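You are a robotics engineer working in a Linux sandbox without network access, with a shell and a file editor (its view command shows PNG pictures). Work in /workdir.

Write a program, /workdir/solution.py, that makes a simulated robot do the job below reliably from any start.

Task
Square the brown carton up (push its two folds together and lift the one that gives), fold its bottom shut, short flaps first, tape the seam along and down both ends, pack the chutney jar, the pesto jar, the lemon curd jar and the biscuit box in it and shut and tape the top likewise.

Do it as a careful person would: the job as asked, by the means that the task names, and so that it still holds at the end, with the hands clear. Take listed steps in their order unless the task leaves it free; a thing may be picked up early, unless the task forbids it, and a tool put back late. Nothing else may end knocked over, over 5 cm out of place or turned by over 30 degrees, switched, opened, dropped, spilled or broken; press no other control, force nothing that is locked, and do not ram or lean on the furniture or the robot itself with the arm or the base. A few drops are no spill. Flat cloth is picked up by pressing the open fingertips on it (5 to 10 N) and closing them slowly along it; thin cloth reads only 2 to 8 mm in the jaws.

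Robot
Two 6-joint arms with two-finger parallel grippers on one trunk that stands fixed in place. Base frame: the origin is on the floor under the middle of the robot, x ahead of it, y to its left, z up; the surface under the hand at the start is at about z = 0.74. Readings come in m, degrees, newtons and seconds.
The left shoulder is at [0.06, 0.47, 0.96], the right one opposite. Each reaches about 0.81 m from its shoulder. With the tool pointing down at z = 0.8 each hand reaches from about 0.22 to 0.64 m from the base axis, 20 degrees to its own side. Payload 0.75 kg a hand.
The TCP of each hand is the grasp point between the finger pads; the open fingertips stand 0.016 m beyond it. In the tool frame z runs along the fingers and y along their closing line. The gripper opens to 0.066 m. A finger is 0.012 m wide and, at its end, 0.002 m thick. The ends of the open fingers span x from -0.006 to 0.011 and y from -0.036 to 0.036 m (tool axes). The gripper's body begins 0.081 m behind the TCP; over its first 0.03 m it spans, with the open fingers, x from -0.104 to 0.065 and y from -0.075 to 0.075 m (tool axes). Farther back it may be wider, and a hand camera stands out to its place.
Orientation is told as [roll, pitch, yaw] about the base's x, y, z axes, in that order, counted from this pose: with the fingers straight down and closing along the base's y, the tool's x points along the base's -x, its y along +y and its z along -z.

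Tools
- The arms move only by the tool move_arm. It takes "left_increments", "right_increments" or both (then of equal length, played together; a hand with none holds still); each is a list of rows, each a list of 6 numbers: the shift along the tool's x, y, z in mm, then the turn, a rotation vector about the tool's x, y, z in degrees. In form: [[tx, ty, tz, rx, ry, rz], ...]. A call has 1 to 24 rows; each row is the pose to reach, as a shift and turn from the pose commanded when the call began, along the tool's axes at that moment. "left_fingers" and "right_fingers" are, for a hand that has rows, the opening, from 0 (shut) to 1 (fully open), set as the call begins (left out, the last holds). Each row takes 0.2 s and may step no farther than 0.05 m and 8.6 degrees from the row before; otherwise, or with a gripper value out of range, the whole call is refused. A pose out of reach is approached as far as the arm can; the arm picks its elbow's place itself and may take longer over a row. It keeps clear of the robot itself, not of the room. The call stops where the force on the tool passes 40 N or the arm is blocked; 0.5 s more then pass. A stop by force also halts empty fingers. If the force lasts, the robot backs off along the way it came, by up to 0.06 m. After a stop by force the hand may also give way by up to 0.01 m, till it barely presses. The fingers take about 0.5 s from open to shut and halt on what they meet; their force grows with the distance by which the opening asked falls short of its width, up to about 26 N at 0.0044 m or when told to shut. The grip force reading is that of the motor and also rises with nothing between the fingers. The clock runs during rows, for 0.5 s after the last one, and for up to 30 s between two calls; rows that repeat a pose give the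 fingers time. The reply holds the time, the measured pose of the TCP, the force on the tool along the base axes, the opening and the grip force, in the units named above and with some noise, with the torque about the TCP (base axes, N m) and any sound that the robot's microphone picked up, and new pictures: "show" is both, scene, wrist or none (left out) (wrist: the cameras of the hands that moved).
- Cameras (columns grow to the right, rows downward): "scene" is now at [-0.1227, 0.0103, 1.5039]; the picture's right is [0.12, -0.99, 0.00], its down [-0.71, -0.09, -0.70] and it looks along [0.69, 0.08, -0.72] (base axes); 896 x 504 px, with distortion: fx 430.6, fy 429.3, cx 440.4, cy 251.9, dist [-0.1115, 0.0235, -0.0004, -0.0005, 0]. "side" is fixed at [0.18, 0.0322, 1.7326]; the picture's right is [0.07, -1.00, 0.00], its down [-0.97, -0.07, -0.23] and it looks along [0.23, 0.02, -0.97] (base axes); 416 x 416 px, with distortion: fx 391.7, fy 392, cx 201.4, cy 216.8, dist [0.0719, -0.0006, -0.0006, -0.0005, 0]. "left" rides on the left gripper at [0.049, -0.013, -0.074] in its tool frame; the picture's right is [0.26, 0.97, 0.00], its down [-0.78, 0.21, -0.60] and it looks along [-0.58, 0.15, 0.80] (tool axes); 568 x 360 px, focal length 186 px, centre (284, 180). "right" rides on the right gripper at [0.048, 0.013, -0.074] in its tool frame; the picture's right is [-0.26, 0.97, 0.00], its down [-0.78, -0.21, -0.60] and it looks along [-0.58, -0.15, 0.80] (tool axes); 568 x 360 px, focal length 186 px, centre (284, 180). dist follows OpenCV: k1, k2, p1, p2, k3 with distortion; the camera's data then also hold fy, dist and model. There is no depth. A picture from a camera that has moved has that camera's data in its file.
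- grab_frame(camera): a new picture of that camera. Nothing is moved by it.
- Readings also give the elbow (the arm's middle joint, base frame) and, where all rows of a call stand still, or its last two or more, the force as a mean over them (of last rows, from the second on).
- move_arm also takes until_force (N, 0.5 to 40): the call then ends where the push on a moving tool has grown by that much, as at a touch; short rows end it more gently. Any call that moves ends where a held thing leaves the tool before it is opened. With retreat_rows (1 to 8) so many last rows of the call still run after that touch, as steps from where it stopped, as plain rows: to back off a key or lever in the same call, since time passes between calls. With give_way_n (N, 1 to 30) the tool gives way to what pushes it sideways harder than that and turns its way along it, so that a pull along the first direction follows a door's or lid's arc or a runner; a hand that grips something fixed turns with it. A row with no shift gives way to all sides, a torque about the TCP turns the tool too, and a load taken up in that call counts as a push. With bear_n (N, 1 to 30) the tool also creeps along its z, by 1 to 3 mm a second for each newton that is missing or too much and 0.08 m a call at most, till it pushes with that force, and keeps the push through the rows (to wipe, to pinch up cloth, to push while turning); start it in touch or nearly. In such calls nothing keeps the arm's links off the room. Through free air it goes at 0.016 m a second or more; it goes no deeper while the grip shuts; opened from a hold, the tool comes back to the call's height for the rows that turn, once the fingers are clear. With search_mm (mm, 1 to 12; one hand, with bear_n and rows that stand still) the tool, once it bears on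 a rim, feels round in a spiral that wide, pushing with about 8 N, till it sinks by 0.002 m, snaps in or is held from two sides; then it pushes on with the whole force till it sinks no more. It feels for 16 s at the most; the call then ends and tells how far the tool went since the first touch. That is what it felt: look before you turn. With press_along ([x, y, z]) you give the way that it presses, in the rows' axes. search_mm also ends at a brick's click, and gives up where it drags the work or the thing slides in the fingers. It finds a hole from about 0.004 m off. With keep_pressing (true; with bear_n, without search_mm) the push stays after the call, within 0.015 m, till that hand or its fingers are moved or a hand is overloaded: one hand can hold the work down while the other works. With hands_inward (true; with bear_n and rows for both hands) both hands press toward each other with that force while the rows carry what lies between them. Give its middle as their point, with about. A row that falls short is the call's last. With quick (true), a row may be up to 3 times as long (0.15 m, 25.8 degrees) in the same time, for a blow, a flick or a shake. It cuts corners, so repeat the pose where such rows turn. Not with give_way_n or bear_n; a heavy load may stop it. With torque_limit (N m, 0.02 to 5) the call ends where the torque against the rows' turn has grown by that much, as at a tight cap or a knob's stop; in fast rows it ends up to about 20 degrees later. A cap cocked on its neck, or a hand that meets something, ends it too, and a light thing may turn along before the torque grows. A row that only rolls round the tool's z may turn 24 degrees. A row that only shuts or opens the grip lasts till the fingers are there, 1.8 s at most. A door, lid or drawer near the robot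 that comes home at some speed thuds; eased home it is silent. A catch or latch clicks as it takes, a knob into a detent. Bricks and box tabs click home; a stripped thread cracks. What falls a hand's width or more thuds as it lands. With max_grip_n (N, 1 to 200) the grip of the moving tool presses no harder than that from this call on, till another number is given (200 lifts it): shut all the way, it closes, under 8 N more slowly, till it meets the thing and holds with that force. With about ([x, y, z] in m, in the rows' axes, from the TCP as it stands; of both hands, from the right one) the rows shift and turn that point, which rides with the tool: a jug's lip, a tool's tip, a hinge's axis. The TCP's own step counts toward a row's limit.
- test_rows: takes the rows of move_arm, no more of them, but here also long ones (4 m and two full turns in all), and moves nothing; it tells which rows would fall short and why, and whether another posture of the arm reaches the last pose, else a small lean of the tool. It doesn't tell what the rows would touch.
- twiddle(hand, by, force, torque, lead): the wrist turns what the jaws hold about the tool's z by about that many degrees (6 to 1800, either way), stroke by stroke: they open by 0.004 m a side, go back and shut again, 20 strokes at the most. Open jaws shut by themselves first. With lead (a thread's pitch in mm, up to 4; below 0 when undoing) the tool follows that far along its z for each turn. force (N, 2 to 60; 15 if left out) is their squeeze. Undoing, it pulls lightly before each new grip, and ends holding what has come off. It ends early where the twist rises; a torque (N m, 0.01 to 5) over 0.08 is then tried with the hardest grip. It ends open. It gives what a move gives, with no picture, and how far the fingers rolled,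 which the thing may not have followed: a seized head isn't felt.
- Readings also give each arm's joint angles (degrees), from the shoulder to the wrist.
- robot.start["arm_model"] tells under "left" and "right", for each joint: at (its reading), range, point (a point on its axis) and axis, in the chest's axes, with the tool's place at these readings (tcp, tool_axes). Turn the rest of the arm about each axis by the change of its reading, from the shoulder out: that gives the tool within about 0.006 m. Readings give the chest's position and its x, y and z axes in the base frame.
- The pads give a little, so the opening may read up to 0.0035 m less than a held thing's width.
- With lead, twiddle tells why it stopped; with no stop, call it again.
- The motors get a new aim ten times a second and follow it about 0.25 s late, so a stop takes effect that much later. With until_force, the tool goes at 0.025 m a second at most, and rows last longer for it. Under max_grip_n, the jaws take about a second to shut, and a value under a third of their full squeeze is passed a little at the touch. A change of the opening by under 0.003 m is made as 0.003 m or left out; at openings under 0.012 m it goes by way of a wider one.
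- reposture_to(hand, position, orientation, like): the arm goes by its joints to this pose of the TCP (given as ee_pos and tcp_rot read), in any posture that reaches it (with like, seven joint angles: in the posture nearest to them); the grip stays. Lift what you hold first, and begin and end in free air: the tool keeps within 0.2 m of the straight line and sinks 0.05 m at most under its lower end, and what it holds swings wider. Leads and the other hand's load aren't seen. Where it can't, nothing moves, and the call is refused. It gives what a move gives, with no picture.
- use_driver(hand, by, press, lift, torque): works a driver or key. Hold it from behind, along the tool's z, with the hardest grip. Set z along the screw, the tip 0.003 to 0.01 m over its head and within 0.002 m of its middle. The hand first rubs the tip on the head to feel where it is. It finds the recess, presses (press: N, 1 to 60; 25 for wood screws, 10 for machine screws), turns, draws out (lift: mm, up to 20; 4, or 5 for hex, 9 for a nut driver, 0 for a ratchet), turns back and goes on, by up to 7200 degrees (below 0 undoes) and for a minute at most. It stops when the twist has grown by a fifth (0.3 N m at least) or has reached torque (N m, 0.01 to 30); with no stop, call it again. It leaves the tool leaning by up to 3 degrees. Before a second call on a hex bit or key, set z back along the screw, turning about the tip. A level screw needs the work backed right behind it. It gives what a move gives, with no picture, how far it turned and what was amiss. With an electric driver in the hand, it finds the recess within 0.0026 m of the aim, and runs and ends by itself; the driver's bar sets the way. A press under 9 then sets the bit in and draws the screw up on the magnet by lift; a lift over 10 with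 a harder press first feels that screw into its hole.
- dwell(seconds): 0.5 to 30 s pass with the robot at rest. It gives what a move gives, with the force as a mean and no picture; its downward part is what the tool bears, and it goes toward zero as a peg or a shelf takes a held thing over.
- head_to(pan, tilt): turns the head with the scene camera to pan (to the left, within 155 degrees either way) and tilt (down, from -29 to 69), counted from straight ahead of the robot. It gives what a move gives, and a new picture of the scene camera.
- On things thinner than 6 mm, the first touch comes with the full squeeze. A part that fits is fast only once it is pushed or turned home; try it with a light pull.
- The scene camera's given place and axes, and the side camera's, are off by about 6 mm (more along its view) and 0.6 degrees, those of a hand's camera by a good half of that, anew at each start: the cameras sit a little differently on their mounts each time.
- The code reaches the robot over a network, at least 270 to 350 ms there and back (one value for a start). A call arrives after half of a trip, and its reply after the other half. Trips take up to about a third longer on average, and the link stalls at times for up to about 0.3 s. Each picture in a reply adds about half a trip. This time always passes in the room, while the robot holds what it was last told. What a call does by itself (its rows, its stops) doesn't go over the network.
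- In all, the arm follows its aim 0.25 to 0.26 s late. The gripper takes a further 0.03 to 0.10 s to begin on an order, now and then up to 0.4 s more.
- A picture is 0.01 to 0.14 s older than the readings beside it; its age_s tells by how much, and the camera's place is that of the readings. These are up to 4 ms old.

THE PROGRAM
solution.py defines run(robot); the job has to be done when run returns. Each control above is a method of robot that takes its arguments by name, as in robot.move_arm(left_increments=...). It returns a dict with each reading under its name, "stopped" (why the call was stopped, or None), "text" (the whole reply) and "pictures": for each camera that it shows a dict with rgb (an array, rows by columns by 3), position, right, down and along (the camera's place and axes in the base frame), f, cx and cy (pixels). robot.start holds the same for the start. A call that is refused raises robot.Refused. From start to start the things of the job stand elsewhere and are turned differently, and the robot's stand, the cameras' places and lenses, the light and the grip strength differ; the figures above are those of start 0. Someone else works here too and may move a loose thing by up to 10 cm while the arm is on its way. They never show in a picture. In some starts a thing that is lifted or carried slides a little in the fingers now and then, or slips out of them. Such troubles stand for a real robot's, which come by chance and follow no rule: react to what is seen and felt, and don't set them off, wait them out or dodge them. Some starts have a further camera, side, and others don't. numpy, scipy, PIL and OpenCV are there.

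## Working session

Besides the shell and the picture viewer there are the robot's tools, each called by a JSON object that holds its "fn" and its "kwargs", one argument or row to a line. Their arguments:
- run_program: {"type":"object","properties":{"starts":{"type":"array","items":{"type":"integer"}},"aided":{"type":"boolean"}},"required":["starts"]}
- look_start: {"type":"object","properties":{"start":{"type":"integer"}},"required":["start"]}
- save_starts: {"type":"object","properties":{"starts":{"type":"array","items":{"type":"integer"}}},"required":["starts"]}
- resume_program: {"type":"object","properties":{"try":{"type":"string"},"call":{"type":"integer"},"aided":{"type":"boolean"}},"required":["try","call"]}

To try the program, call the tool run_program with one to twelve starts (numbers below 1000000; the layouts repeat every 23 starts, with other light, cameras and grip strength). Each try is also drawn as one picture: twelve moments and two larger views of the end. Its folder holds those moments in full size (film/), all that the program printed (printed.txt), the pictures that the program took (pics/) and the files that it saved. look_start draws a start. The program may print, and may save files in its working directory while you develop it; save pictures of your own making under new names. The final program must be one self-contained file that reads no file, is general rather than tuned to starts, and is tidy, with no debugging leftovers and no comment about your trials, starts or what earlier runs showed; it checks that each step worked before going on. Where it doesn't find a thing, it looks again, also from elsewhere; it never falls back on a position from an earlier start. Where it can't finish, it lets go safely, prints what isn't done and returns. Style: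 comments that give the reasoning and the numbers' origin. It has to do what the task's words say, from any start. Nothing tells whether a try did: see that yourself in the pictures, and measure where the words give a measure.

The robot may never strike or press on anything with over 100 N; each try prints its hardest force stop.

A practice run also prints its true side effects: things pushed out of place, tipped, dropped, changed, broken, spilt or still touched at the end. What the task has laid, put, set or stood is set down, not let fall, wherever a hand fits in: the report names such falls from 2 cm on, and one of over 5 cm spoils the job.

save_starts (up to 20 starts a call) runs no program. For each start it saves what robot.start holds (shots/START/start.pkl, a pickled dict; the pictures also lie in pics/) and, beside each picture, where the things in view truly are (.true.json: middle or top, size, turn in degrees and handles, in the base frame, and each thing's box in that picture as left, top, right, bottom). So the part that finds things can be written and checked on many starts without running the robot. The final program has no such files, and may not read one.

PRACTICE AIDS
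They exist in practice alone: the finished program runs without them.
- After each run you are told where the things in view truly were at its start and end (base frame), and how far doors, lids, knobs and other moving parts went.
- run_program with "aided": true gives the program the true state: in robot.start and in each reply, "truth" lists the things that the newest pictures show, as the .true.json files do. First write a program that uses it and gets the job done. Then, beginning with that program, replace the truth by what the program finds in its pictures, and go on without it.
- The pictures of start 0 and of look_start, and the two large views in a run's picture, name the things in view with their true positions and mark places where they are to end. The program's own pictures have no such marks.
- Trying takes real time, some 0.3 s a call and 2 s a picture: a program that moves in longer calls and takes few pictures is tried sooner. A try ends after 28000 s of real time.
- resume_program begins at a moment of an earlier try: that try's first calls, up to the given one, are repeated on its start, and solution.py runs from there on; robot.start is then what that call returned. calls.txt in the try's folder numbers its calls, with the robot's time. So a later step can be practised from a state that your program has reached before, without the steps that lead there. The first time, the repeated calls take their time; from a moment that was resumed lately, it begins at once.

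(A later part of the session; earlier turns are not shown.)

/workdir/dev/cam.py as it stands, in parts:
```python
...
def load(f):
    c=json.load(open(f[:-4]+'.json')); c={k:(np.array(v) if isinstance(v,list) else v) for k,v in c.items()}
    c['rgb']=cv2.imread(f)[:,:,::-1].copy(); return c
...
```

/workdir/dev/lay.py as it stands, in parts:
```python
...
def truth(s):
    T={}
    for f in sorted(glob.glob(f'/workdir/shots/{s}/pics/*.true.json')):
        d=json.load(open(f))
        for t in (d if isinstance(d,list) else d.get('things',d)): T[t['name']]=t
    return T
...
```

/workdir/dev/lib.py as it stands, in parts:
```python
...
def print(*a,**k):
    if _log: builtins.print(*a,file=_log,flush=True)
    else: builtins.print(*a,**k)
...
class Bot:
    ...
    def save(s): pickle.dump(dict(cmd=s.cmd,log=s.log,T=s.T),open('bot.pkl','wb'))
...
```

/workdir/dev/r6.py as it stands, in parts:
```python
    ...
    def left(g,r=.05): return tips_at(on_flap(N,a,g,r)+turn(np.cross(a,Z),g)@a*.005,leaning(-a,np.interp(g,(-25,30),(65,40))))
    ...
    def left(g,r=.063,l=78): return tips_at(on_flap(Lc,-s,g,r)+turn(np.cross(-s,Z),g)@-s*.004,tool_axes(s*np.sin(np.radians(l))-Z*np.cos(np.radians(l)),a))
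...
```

{"fn": "run_program", "kwargs": {
  "starts": [0,5,14],
  "aided": true
}}

```text
start 0: the program ran to its end; ended at 252 s after 218 calls; force stops 0; side effects: none; picture: runs/098_start0/film.png
truly, at the start (base frame, m): brown carton middle [0.358, 0.006, 0.742], turned -72.0 degrees; chutney jar middle [0.684, 0.192, 0.778], turned 73.0 degrees; brown carton inside top [0.316, -0.008, 0.818], turned -72.0 degrees; pesto jar middle [0.605, 0.204, 0.778], turned 82.0 degrees; lemon curd jar middle [0.526, 0.217, 0.778], turned 91.0 degrees; biscuit box middle [0.447, 0.229, 0.774], turned 81.0 degrees; brown carton back bottom flap middle [0.319, -0.164, 0.751], turned to 0.0 degrees (shut 90.0, open 0.0); brown carton back wall middle [0.404, -0.137, 0.751], turned to 178.0 degrees (shut 90.0, open 0.0); brown carton front bottom flap middle [0.274, -0.021, 0.742], turned to 0.0 degrees (shut 90.0, open 0.0); brown carton left bottom flap middle [0.27, 0.004, 0.748], turned to 0.0 degrees (shut 90.0, open 0.0); brown carton left wall middle [0.351, 0.03, 0.748], turned to 2.0 degrees (shut 90.0, open 0.0); brown carton back top flap middle [0.488, -0.11, 0.751], turned to 0.0 degrees (shut 90.0, open 0.0); brown carton front top flap middle [0.443, 0.033, 0.742], turned to 0.0 degrees (shut 90.0, open 0.0); brown carton left top flap middle [0.432, 0.055, 0.748], turned to 0.0 degrees (shut 90.0, open 0.0); pantry tray middle [0.558, 0.212, 0.746], turned 81.0 degrees
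truly, at the end (base frame, m): brown carton middle [0.358, 0.006, 0.742], turned -72.0 degrees; chutney jar middle [0.684, 0.192, 0.778], turned 73.0 degrees; brown carton inside top [0.316, -0.008, 0.818], turned -72.0 degrees; pesto jar middle [0.605, 0.204, 0.778], turned 82.0 degrees; lemon curd jar middle [0.526, 0.217, 0.778], turned 91.0 degrees; biscuit box middle [0.447, 0.229, 0.774], turned 81.0 degrees; brown carton back bottom flap middle [0.319, -0.164, 0.751], turned to 0.0 degrees (shut 90.0, open 0.0); brown carton back wall middle [0.404, -0.137, 0.751], turned to 178.0 degrees (shut 90.0, open 0.0); brown carton back top flap middle [0.488, -0.11, 0.751], turned to 0.0 degrees (shut 90.0, open 0.0); brown carton left wall middle [0.351, 0.03, 0.748], turned to 2.0 degrees (shut 90.0, open 0.0); brown carton front bottom flap middle [0.274, -0.021, 0.742], turned to 0.0 degrees (shut 90.0, open 0.0); brown carton left top flap middle [0.432, 0.055, 0.748], turned to 0.0 degrees (shut 90.0, open 0.0); brown carton left bottom flap middle [0.27, 0.004, 0.748], turned to 0.0 degrees (shut 90.0, open 0.0); pantry tray middle [0.558, 0.212, 0.746], turned 81.0 degrees; brown carton front top flap middle [0.443, 0.033, 0.742], turned to 0.0 degrees (shut 90.0, open 0.0)
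truly, parts that move: brown carton back bottom flap turns from 90 (shut) to 0 (open) degrees: 0 at the start, 0 to 0 on the way, 0 at the end; brown carton back wall turns from 90 (shut) to 0 (open) degrees: 178 at the start, 178 to 178 on the way, 178 at the end; brown carton front bottom flap turns from 90 (shut) to 0 (open) degrees: 0 at the start, 0 to 0 on the way, 0 at the end; brown carton left bottom flap turns from 90 (shut) to 0 (open) degrees: 0 at the start, 0 to 0 on the way, 0 at the end; brown carton left wall turns from 90 (shut) to 0 (open) degrees: 2 at the start, 2 to 2 on the way, 2 at the end; brown carton back top flap turns from 90 (shut) to 0 (open) degrees: 0 at the start, 0 to 0 on the way, 0 at the end; brown carton front top flap turns from 90 (shut) to 0 (open) degrees: 0 at the start, 0 to 0 on the way, 0 at the end; brown carton left top flap turns from 90 (shut) to 0 (open) degrees: 0 at the start, 0 to 0 on the way, 0 at the end

start 5: the program ran to its end; ended at 246 s after 218 calls; force stops 0; side effects: none; picture: runs/098_start5/film.png
truly, at the start (base frame, m): brown carton middle [0.365, -0.046, 0.742], turned -101.0 degrees; chutney jar middle [0.648, 0.282, 0.778], turned 98.0 degrees; brown carton inside top [0.322, -0.037, 0.818], turned -101.0 degrees; pesto jar middle [0.571, 0.26, 0.778], turned 107.0 degrees; lemon curd jar middle [0.494, 0.237, 0.778], turned 116.0 degrees; biscuit box middle [0.418, 0.215, 0.774], turned 106.0 degrees; brown carton left bottom flap middle [0.287, -0.004, 0.748], turned to 0.0 degrees (shut 90.0, open 0.0); brown carton front bottom flap middle [0.278, -0.028, 0.742], turned to 0.0 degrees (shut 90.0, open 0.0); brown carton left wall middle [0.37, -0.021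, 0.748], turned to 2.0 degrees (shut 90.0, open 0.0); brown carton back bottom flap middle [0.249, -0.175, 0.751], turned to 0.0 degrees (shut 90.0, open 0.0); brown carton back wall middle [0.336, -0.193, 0.751], turned to 178.0 degrees (shut 90.0, open 0.0); brown carton left top flap middle [0.454, -0.038, 0.748], turned to 0.0 degrees (shut 90.0, open 0.0); brown carton front top flap middle [0.452, -0.063, 0.742], turned to 0.0 degrees (shut 90.0, open 0.0); pantry tray middle [0.525, 0.246, 0.746], turned 106.0 degrees; brown carton back top flap middle [0.423, -0.21, 0.751], turned to 0.0 degrees (shut 90.0, open 0.0)
truly, at the end (base frame, m): brown carton middle [0.365, -0.046, 0.742], turned -101.0 degrees; chutney jar middle [0.648, 0.282, 0.778], turned 98.0 degrees; brown carton inside top [0.322, -0.037, 0.818], turned -101.0 degrees; pesto jar middle [0.571, 0.26, 0.778], turned 107.0 degrees; lemon curd jar middle [0.494, 0.237, 0.778], turned 116.0 degrees; biscuit box middle [0.418, 0.215, 0.774], turned 106.0 degrees; brown carton back wall middle [0.336, -0.193, 0.751], turned to 178.0 degrees (shut 90.0, open 0.0); brown carton back bottom flap middle [0.249, -0.175, 0.751], turned to 0.0 degrees (shut 90.0, open 0.0); brown carton back top flap middle [0.423, -0.21, 0.751], turned to 0.0 degrees (shut 90.0, open 0.0); red tape gun middle [0.393, -0.42, 0.769], turned -7.0 degrees; pantry tray middle [0.525, 0.246, 0.746], turned 106.0 degrees; brown carton front bottom flap middle [0.278, -0.028, 0.742], turned to 0.0 degrees (shut 90.0, open 0.0); brown carton left wall middle [0.37, -0.021, 0.748], turned to 2.0 degrees (shut 90.0, open 0.0); brown carton left bottom flap middle [0.287, -0.004, 0.748], turned to 0.0 degrees (shut 90.0, open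 0.0); brown carton front top flap middle [0.452, -0.063, 0.742], turned to 0.0 degrees (shut 90.0, open 0.0); brown carton left top flap middle [0.454, -0.038, 0.748], turned to 0.0 degrees (shut 90.0, open 0.0)
truly, parts that move: brown carton left bottom flap turns from 90 (shut) to 0 (open) degrees: 0 at the start, 0 to 0 on the way, 0 at the end; brown carton front bottom flap turns from 90 (shut) to 0 (open) degrees: 0 at the start, 0 to 0 on the way, 0 at the end; brown carton left wall turns from 90 (shut) to 0 (open) degrees: 2 at the start, 2 to 2 on the way, 2 at the end; brown carton back bottom flap turns from 90 (shut) to 0 (open) degrees: 0 at the start, 0 to 0 on the way, 0 at the end; brown carton back wall turns from 90 (shut) to 0 (open) degrees: 178 at the start, 178 to 178 on the way, 178 at the end; brown carton left top flap turns from 90 (shut) to 0 (open) degrees: 0 at the start, 0 to 0 on the way, 0 at the end; brown carton front top flap turns from 90 (shut) to 0 (open) degrees: 0 at the start, 0 to 0 on the way, 0 at the end; brown carton back top flap turns from 90 (shut) to 0 (open) degrees: 0 at the start, 0 to 0 on the way, 0 at the end

start 14: the program ran to its end; ended at 260 s after 218 calls; force stops 0; side effects: none; picture: runs/098_start14/film.png
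truly, at the start (base frame, m): brown carton middle [0.448, -0.103, 0.742], turned -62.0 degrees; chutney jar middle [0.353, 0.166, 0.778], turned -107.0 degrees; brown carton inside top [0.409, -0.124, 0.818], turned -62.0 degrees; pesto jar middle [0.432, 0.153, 0.778], turned -98.0 degrees; lemon curd jar middle [0.511, 0.14, 0.778], turned -89.0 degrees; biscuit box middle [0.59, 0.127, 0.774], turned -99.0 degrees; brown carton left bottom flap middle [0.362, -0.121, 0.748], turned to 0.0 degrees (shut 90.0, open 0.0); brown carton front bottom flap middle [0.37, -0.145, 0.742], turned to 0.0 degrees (shut 90.0, open 0.0); brown carton left wall middle [0.436, -0.081, 0.748], turned to 2.0 degrees (shut 90.0, open 0.0); brown carton back bottom flap middle [0.441, -0.277, 0.751], turned to 0.0 degrees (shut 90.0, open 0.0); pantry tray middle [0.479, 0.145, 0.746], turned -99.0 degrees; brown carton left top flap middle [0.511, -0.041, 0.748], turned to 0.0 degrees (shut 90.0, open 0.0); brown carton back wall middle [0.519, -0.235, 0.751], turned to 178.0 degrees (shut 90.0, open 0.0); brown carton front top flap middle [0.527, -0.061, 0.742], turned to 0.0 degrees (shut 90.0, open 0.0); brown carton back top flap middle [0.598, -0.193, 0.751], turned to 0.0 degrees (shut 90.0, open 0.0)
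truly, at the end (base frame, m): brown carton middle [0.448, -0.103, 0.742], turned -62.0 degrees; chutney jar middle [0.353, 0.166, 0.778], turned -107.0 degrees; brown carton inside top [0.409, -0.124, 0.818], turned -62.0 degrees; pesto jar middle [0.432, 0.153, 0.778], turned -98.0 degrees; lemon curd jar middle [0.511, 0.14, 0.778], turned -89.0 degrees; biscuit box middle [0.59, 0.127, 0.774], turned -99.0 degrees; brown carton back bottom flap middle [0.441, -0.277, 0.751], turned to 0.0 degrees (shut 90.0, open 0.0); brown carton front bottom flap middle [0.37, -0.145, 0.742], turned to 0.0 degrees (shut 90.0, open 0.0); brown carton left bottom flap middle [0.362, -0.121, 0.748], turned to 0.0 degrees (shut 90.0, open 0.0); brown carton back wall middle [0.519, -0.235, 0.751], turned to 178.0 degrees (shut 90.0, open 0.0); brown carton left wall middle [0.436, -0.081, 0.748], turned to 2.0 degrees (shut 90.0, open 0.0); pantry tray middle [0.479, 0.145, 0.746], turned -99.0 degrees; brown carton back top flap middle [0.598, -0.193, 0.751], turned to 0.0 degrees (shut 90.0, open 0.0)
truly, parts that move: brown carton left bottom flap turns from 90 (shut) to 0 (open) degrees: 0 at the start, 0 to 0 on the way, 0 at the end; brown carton front bottom flap turns from 90 (shut) to 0 (open) degrees: 0 at the start, 0 to 0 on the way, 0 at the end; brown carton left wall turns from 90 (shut) to 0 (open) degrees: 2 at the start, 2 to 2 on the way, 2 at the end; brown carton back bottom flap turns from 90 (shut) to 0 (open) degrees: 0 at the start, 0 to 0 on the way, 0 at the end; brown carton left top flap turns from 90 (shut) to 0 (open) degrees: 0 at the start, 0 to 0 on the way, 0 at the end; brown carton back wall turns from 90 (shut) to 0 (open) degrees: 178 at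 the start, 178 to 178 on the way, 178 at the end; brown carton front top flap turns from 90 (shut) to 0 (open) degrees: 0 at the start, 0 to 0 on the way, 0 at the end; brown carton back top flap turns from 90 (shut) to 0 (open) degrees: 0 at the start, 0 to 0 on the way, 0 at the end
```

```bash
cd /workdir; ls -ld --time-style=full-iso runs/09[89]* runs/10*; ./L 098 | head -20; python3 dev/mont.py 098 left,right .5 6 - ::2
```

```text
drwxr-xr-x 4 agent agent 4096 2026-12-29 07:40:21.447445346 +0000 runs/098_start0
drwxr-xr-x 4 agent agent 4096 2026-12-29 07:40:31.023445750 +0000 runs/098_start14
drwxr-xr-x 4 agent agent 4096 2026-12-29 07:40:23.603445437 +0000 runs/098_start5
/workdir/runs/098_start0/ 07:40
/workdir/runs/098_start14 35 (1704, 1080)ls: cannot access 'runs/10*': No such file or directory
```

View /workdir/v/m.png

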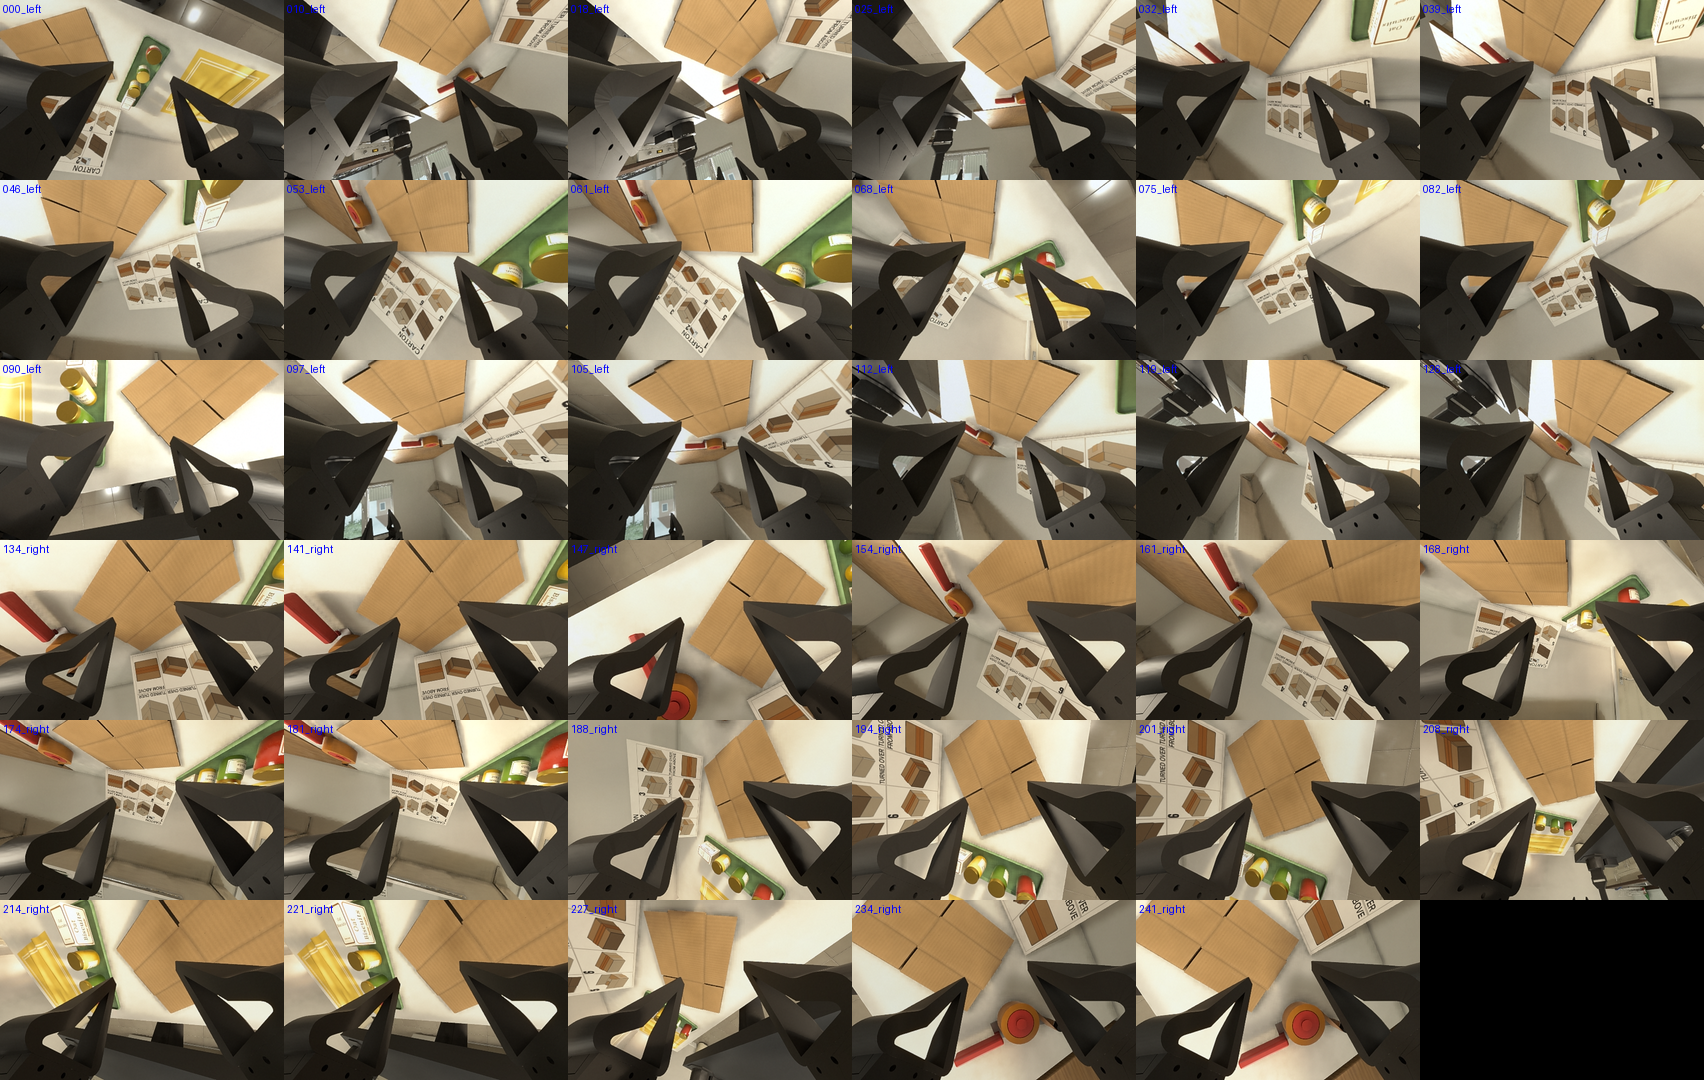

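```bash
cd /workdir
cat > dev/an6.py <<'E'
import pickle,glob,numpy as np,sys,collections
sys.path.insert(0,'dev'); from lay import truth
np.set_printoptions(precision=1,suppress=True,linewidth=200)
def rel(T,acc):
    P=lambda n,k='pivot':np.array(T['brown carton '+n][k])
    c=np.array(T['brown carton']['centre'])
    v=P('front top flap')-P('front bottom flap'); v/=np.linalg.norm(v)
    return c,v
acc=collections.defaultdict(list)
for s in range(23):
    T=truth(s)
    if any('brown carton '+n not in T for n in('back top flap','left top flap')) or 'brown carton' not in T: continue
    c=np.array(T['brown carton']['centre']); c[2]=.74
    u=np.array(T['brown carton back top flap']['pivot'])-T['brown carton left top flap']['pivot']; u[2]=0; u/=np.linalg.norm(u); v=np.cross((0,0,1),u); B=np.array([u,v,(0,0,1)])
    for n,t in T.items():
        if 'pivot' in t: acc[n[13:]].append(np.r_[B@(t['pivot']-c)*1000,B@(t['centre']-c)*1000,B@t['axis']*100])
for n,a in sorted(acc.items()): print('%-20s'%n,len(a),np.mean(a,0))
print()
acc=collections.defaultdict(list)
for run in ('094','095'):
  H=pickle.load(open(glob.glob('runs/%s*/hist.pkl'%run)[0],'rb'))
  for k,h in H.items():
    if k<394 or k>530: continue
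    T=pickle.loads(h)['T']; P=lambda n:np.array(T['brown carton '+n]['pivot'])
    c=(P('front top flap')+P('back top flap'))/2; c[2]=.74; u=np.array(T['brown carton']['centre'])*0+np.array([np.cos(np.radians(-27)),np.sin(np.radians(-27)),0]); v=np.cross((0,0,1),u); B=np.array([u,v,(0,0,1)])
    for n,t in T.items():
        if 'pivot' in t and t['at']>380: acc[n[13:]].append(np.r_[B@(t['pivot']-c)*1000,B@(t['centre']-c)*1000,B@t['axis']*100,t['now']])
    acc['front'].append(B@(T['brown carton']['centre']-c)*1000)
for n,a in sorted(acc.items()): print('%-20s'%n,len(a),np.mean(a,0))
E
python3 dev/an6.py; python3 - <<'E'
from PIL import Image
d='/workdir/runs/098_start14/pics/'
import glob
W=Image.new('RGB',(1704,1080))
a=Image.open(d+'147_right.png').crop((220,0,540,260)).resize((852,692),Image.LANCZOS); W.paste(a,(0,0))
a=Image.open(d+'112_left.png').crop((150,0,510,200)).resize((852,473),Image.LANCZOS); W.paste(a,(852,0))
f=sorted(glob.glob('/workdir/runs/094_start0/pics/*left.png'))
a=Image.open(f[5]).resize((852,540),Image.LANCZOS); W.paste(a,(852,540))
a=Image.open(sorted(glob.glob('/workdir/runs/094_start0/pics/*scene.png'))[-1]).crop((400,220,660,400)).resize((560,388),Image.LANCZOS); W.paste(a,(0,692))
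W.save('/workdir/v/m.png')
E
```

```text
back bottom flap     13 [148.8 -53.9  11.  147.9 -92.   11.  100.   -2.3   0. ]
back top flap        13 [ 150.9   47.4   11.   151.8   85.7   11.  -100.     2.3    0. ]
back wall            13 [ 249.8   -5.2    9.   149.9   -3.3   11.    -2.3 -100.     0. ]
front bottom flap    13 [  -1.1  -50.6    2.    -2.   -88.6    2.  -100.     2.3    0. ]
front top flap       13 [  1.1  50.8   2.    1.9  89.    2.  100.   -2.3   0. ]
left bottom flap     13 [-26.1 -46.2   8.  -27.  -84.1   8.  100.   -2.3   3. ]
left top flap        13 [ -24.1   47.4    8.   -23.1   85.7    8.  -100.     2.3   -3. ]
left wall            13 [  49.8   -1.     9.   -25.1    0.7    8.    -2.3 -100.     0. ]

back bottom flap     73 [  3.6 -77.    2.8   3.4 -38.9   2.6  99.7   0.3   0.   89.9]
back top flap        73 [  3.3 -76.9 104.3   3.4 -93.  138.4 -99.7  -0.3   0.  -25.3]
back wall            73 [ 103.4  -74.8   53.3    3.4  -77.1   53.3   -0.1   -0.4 -100.    92.4]
front                73 [-3.6 76.1 52.7]
front bottom flap    73 [ -3.7  76.4   2.5  -3.4  38.4   2.2 -99.7  -0.3   0.   89.3]
front top flap       73 [ -3.3  76.9 103.7  -3.7  93.1 137.7  99.7   0.3   0.  -25.8]
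left bottom flap     73 [-102.3   -1.     6.6  -64.     0.8    6.     4.8  -99.7    0.3   89.7]
left top flap        73 [-101.8   -0.5  100.  -118.2   -1.2  134.9   -4.8   99.7   -0.4  -24.9]
left wall            73 [ -96.8  -75.8   53.3 -101.7   -0.9   53.    -0.1   -0.4 -100.    87.6]
right bottom flap    73 [101.5  -0.2   6.5  64.   -1.4   6.   -4.8  99.7  -0.3  89.7]
right top flap       73 [101.9   0.3 100.  117.1   1.1 135.    4.8 -99.7   0.3 -23.8]
right wall           73 [  96.4   75.3   52.7  101.8    0.6   53.    -0.1   -0.4 -100.    87.6]
```

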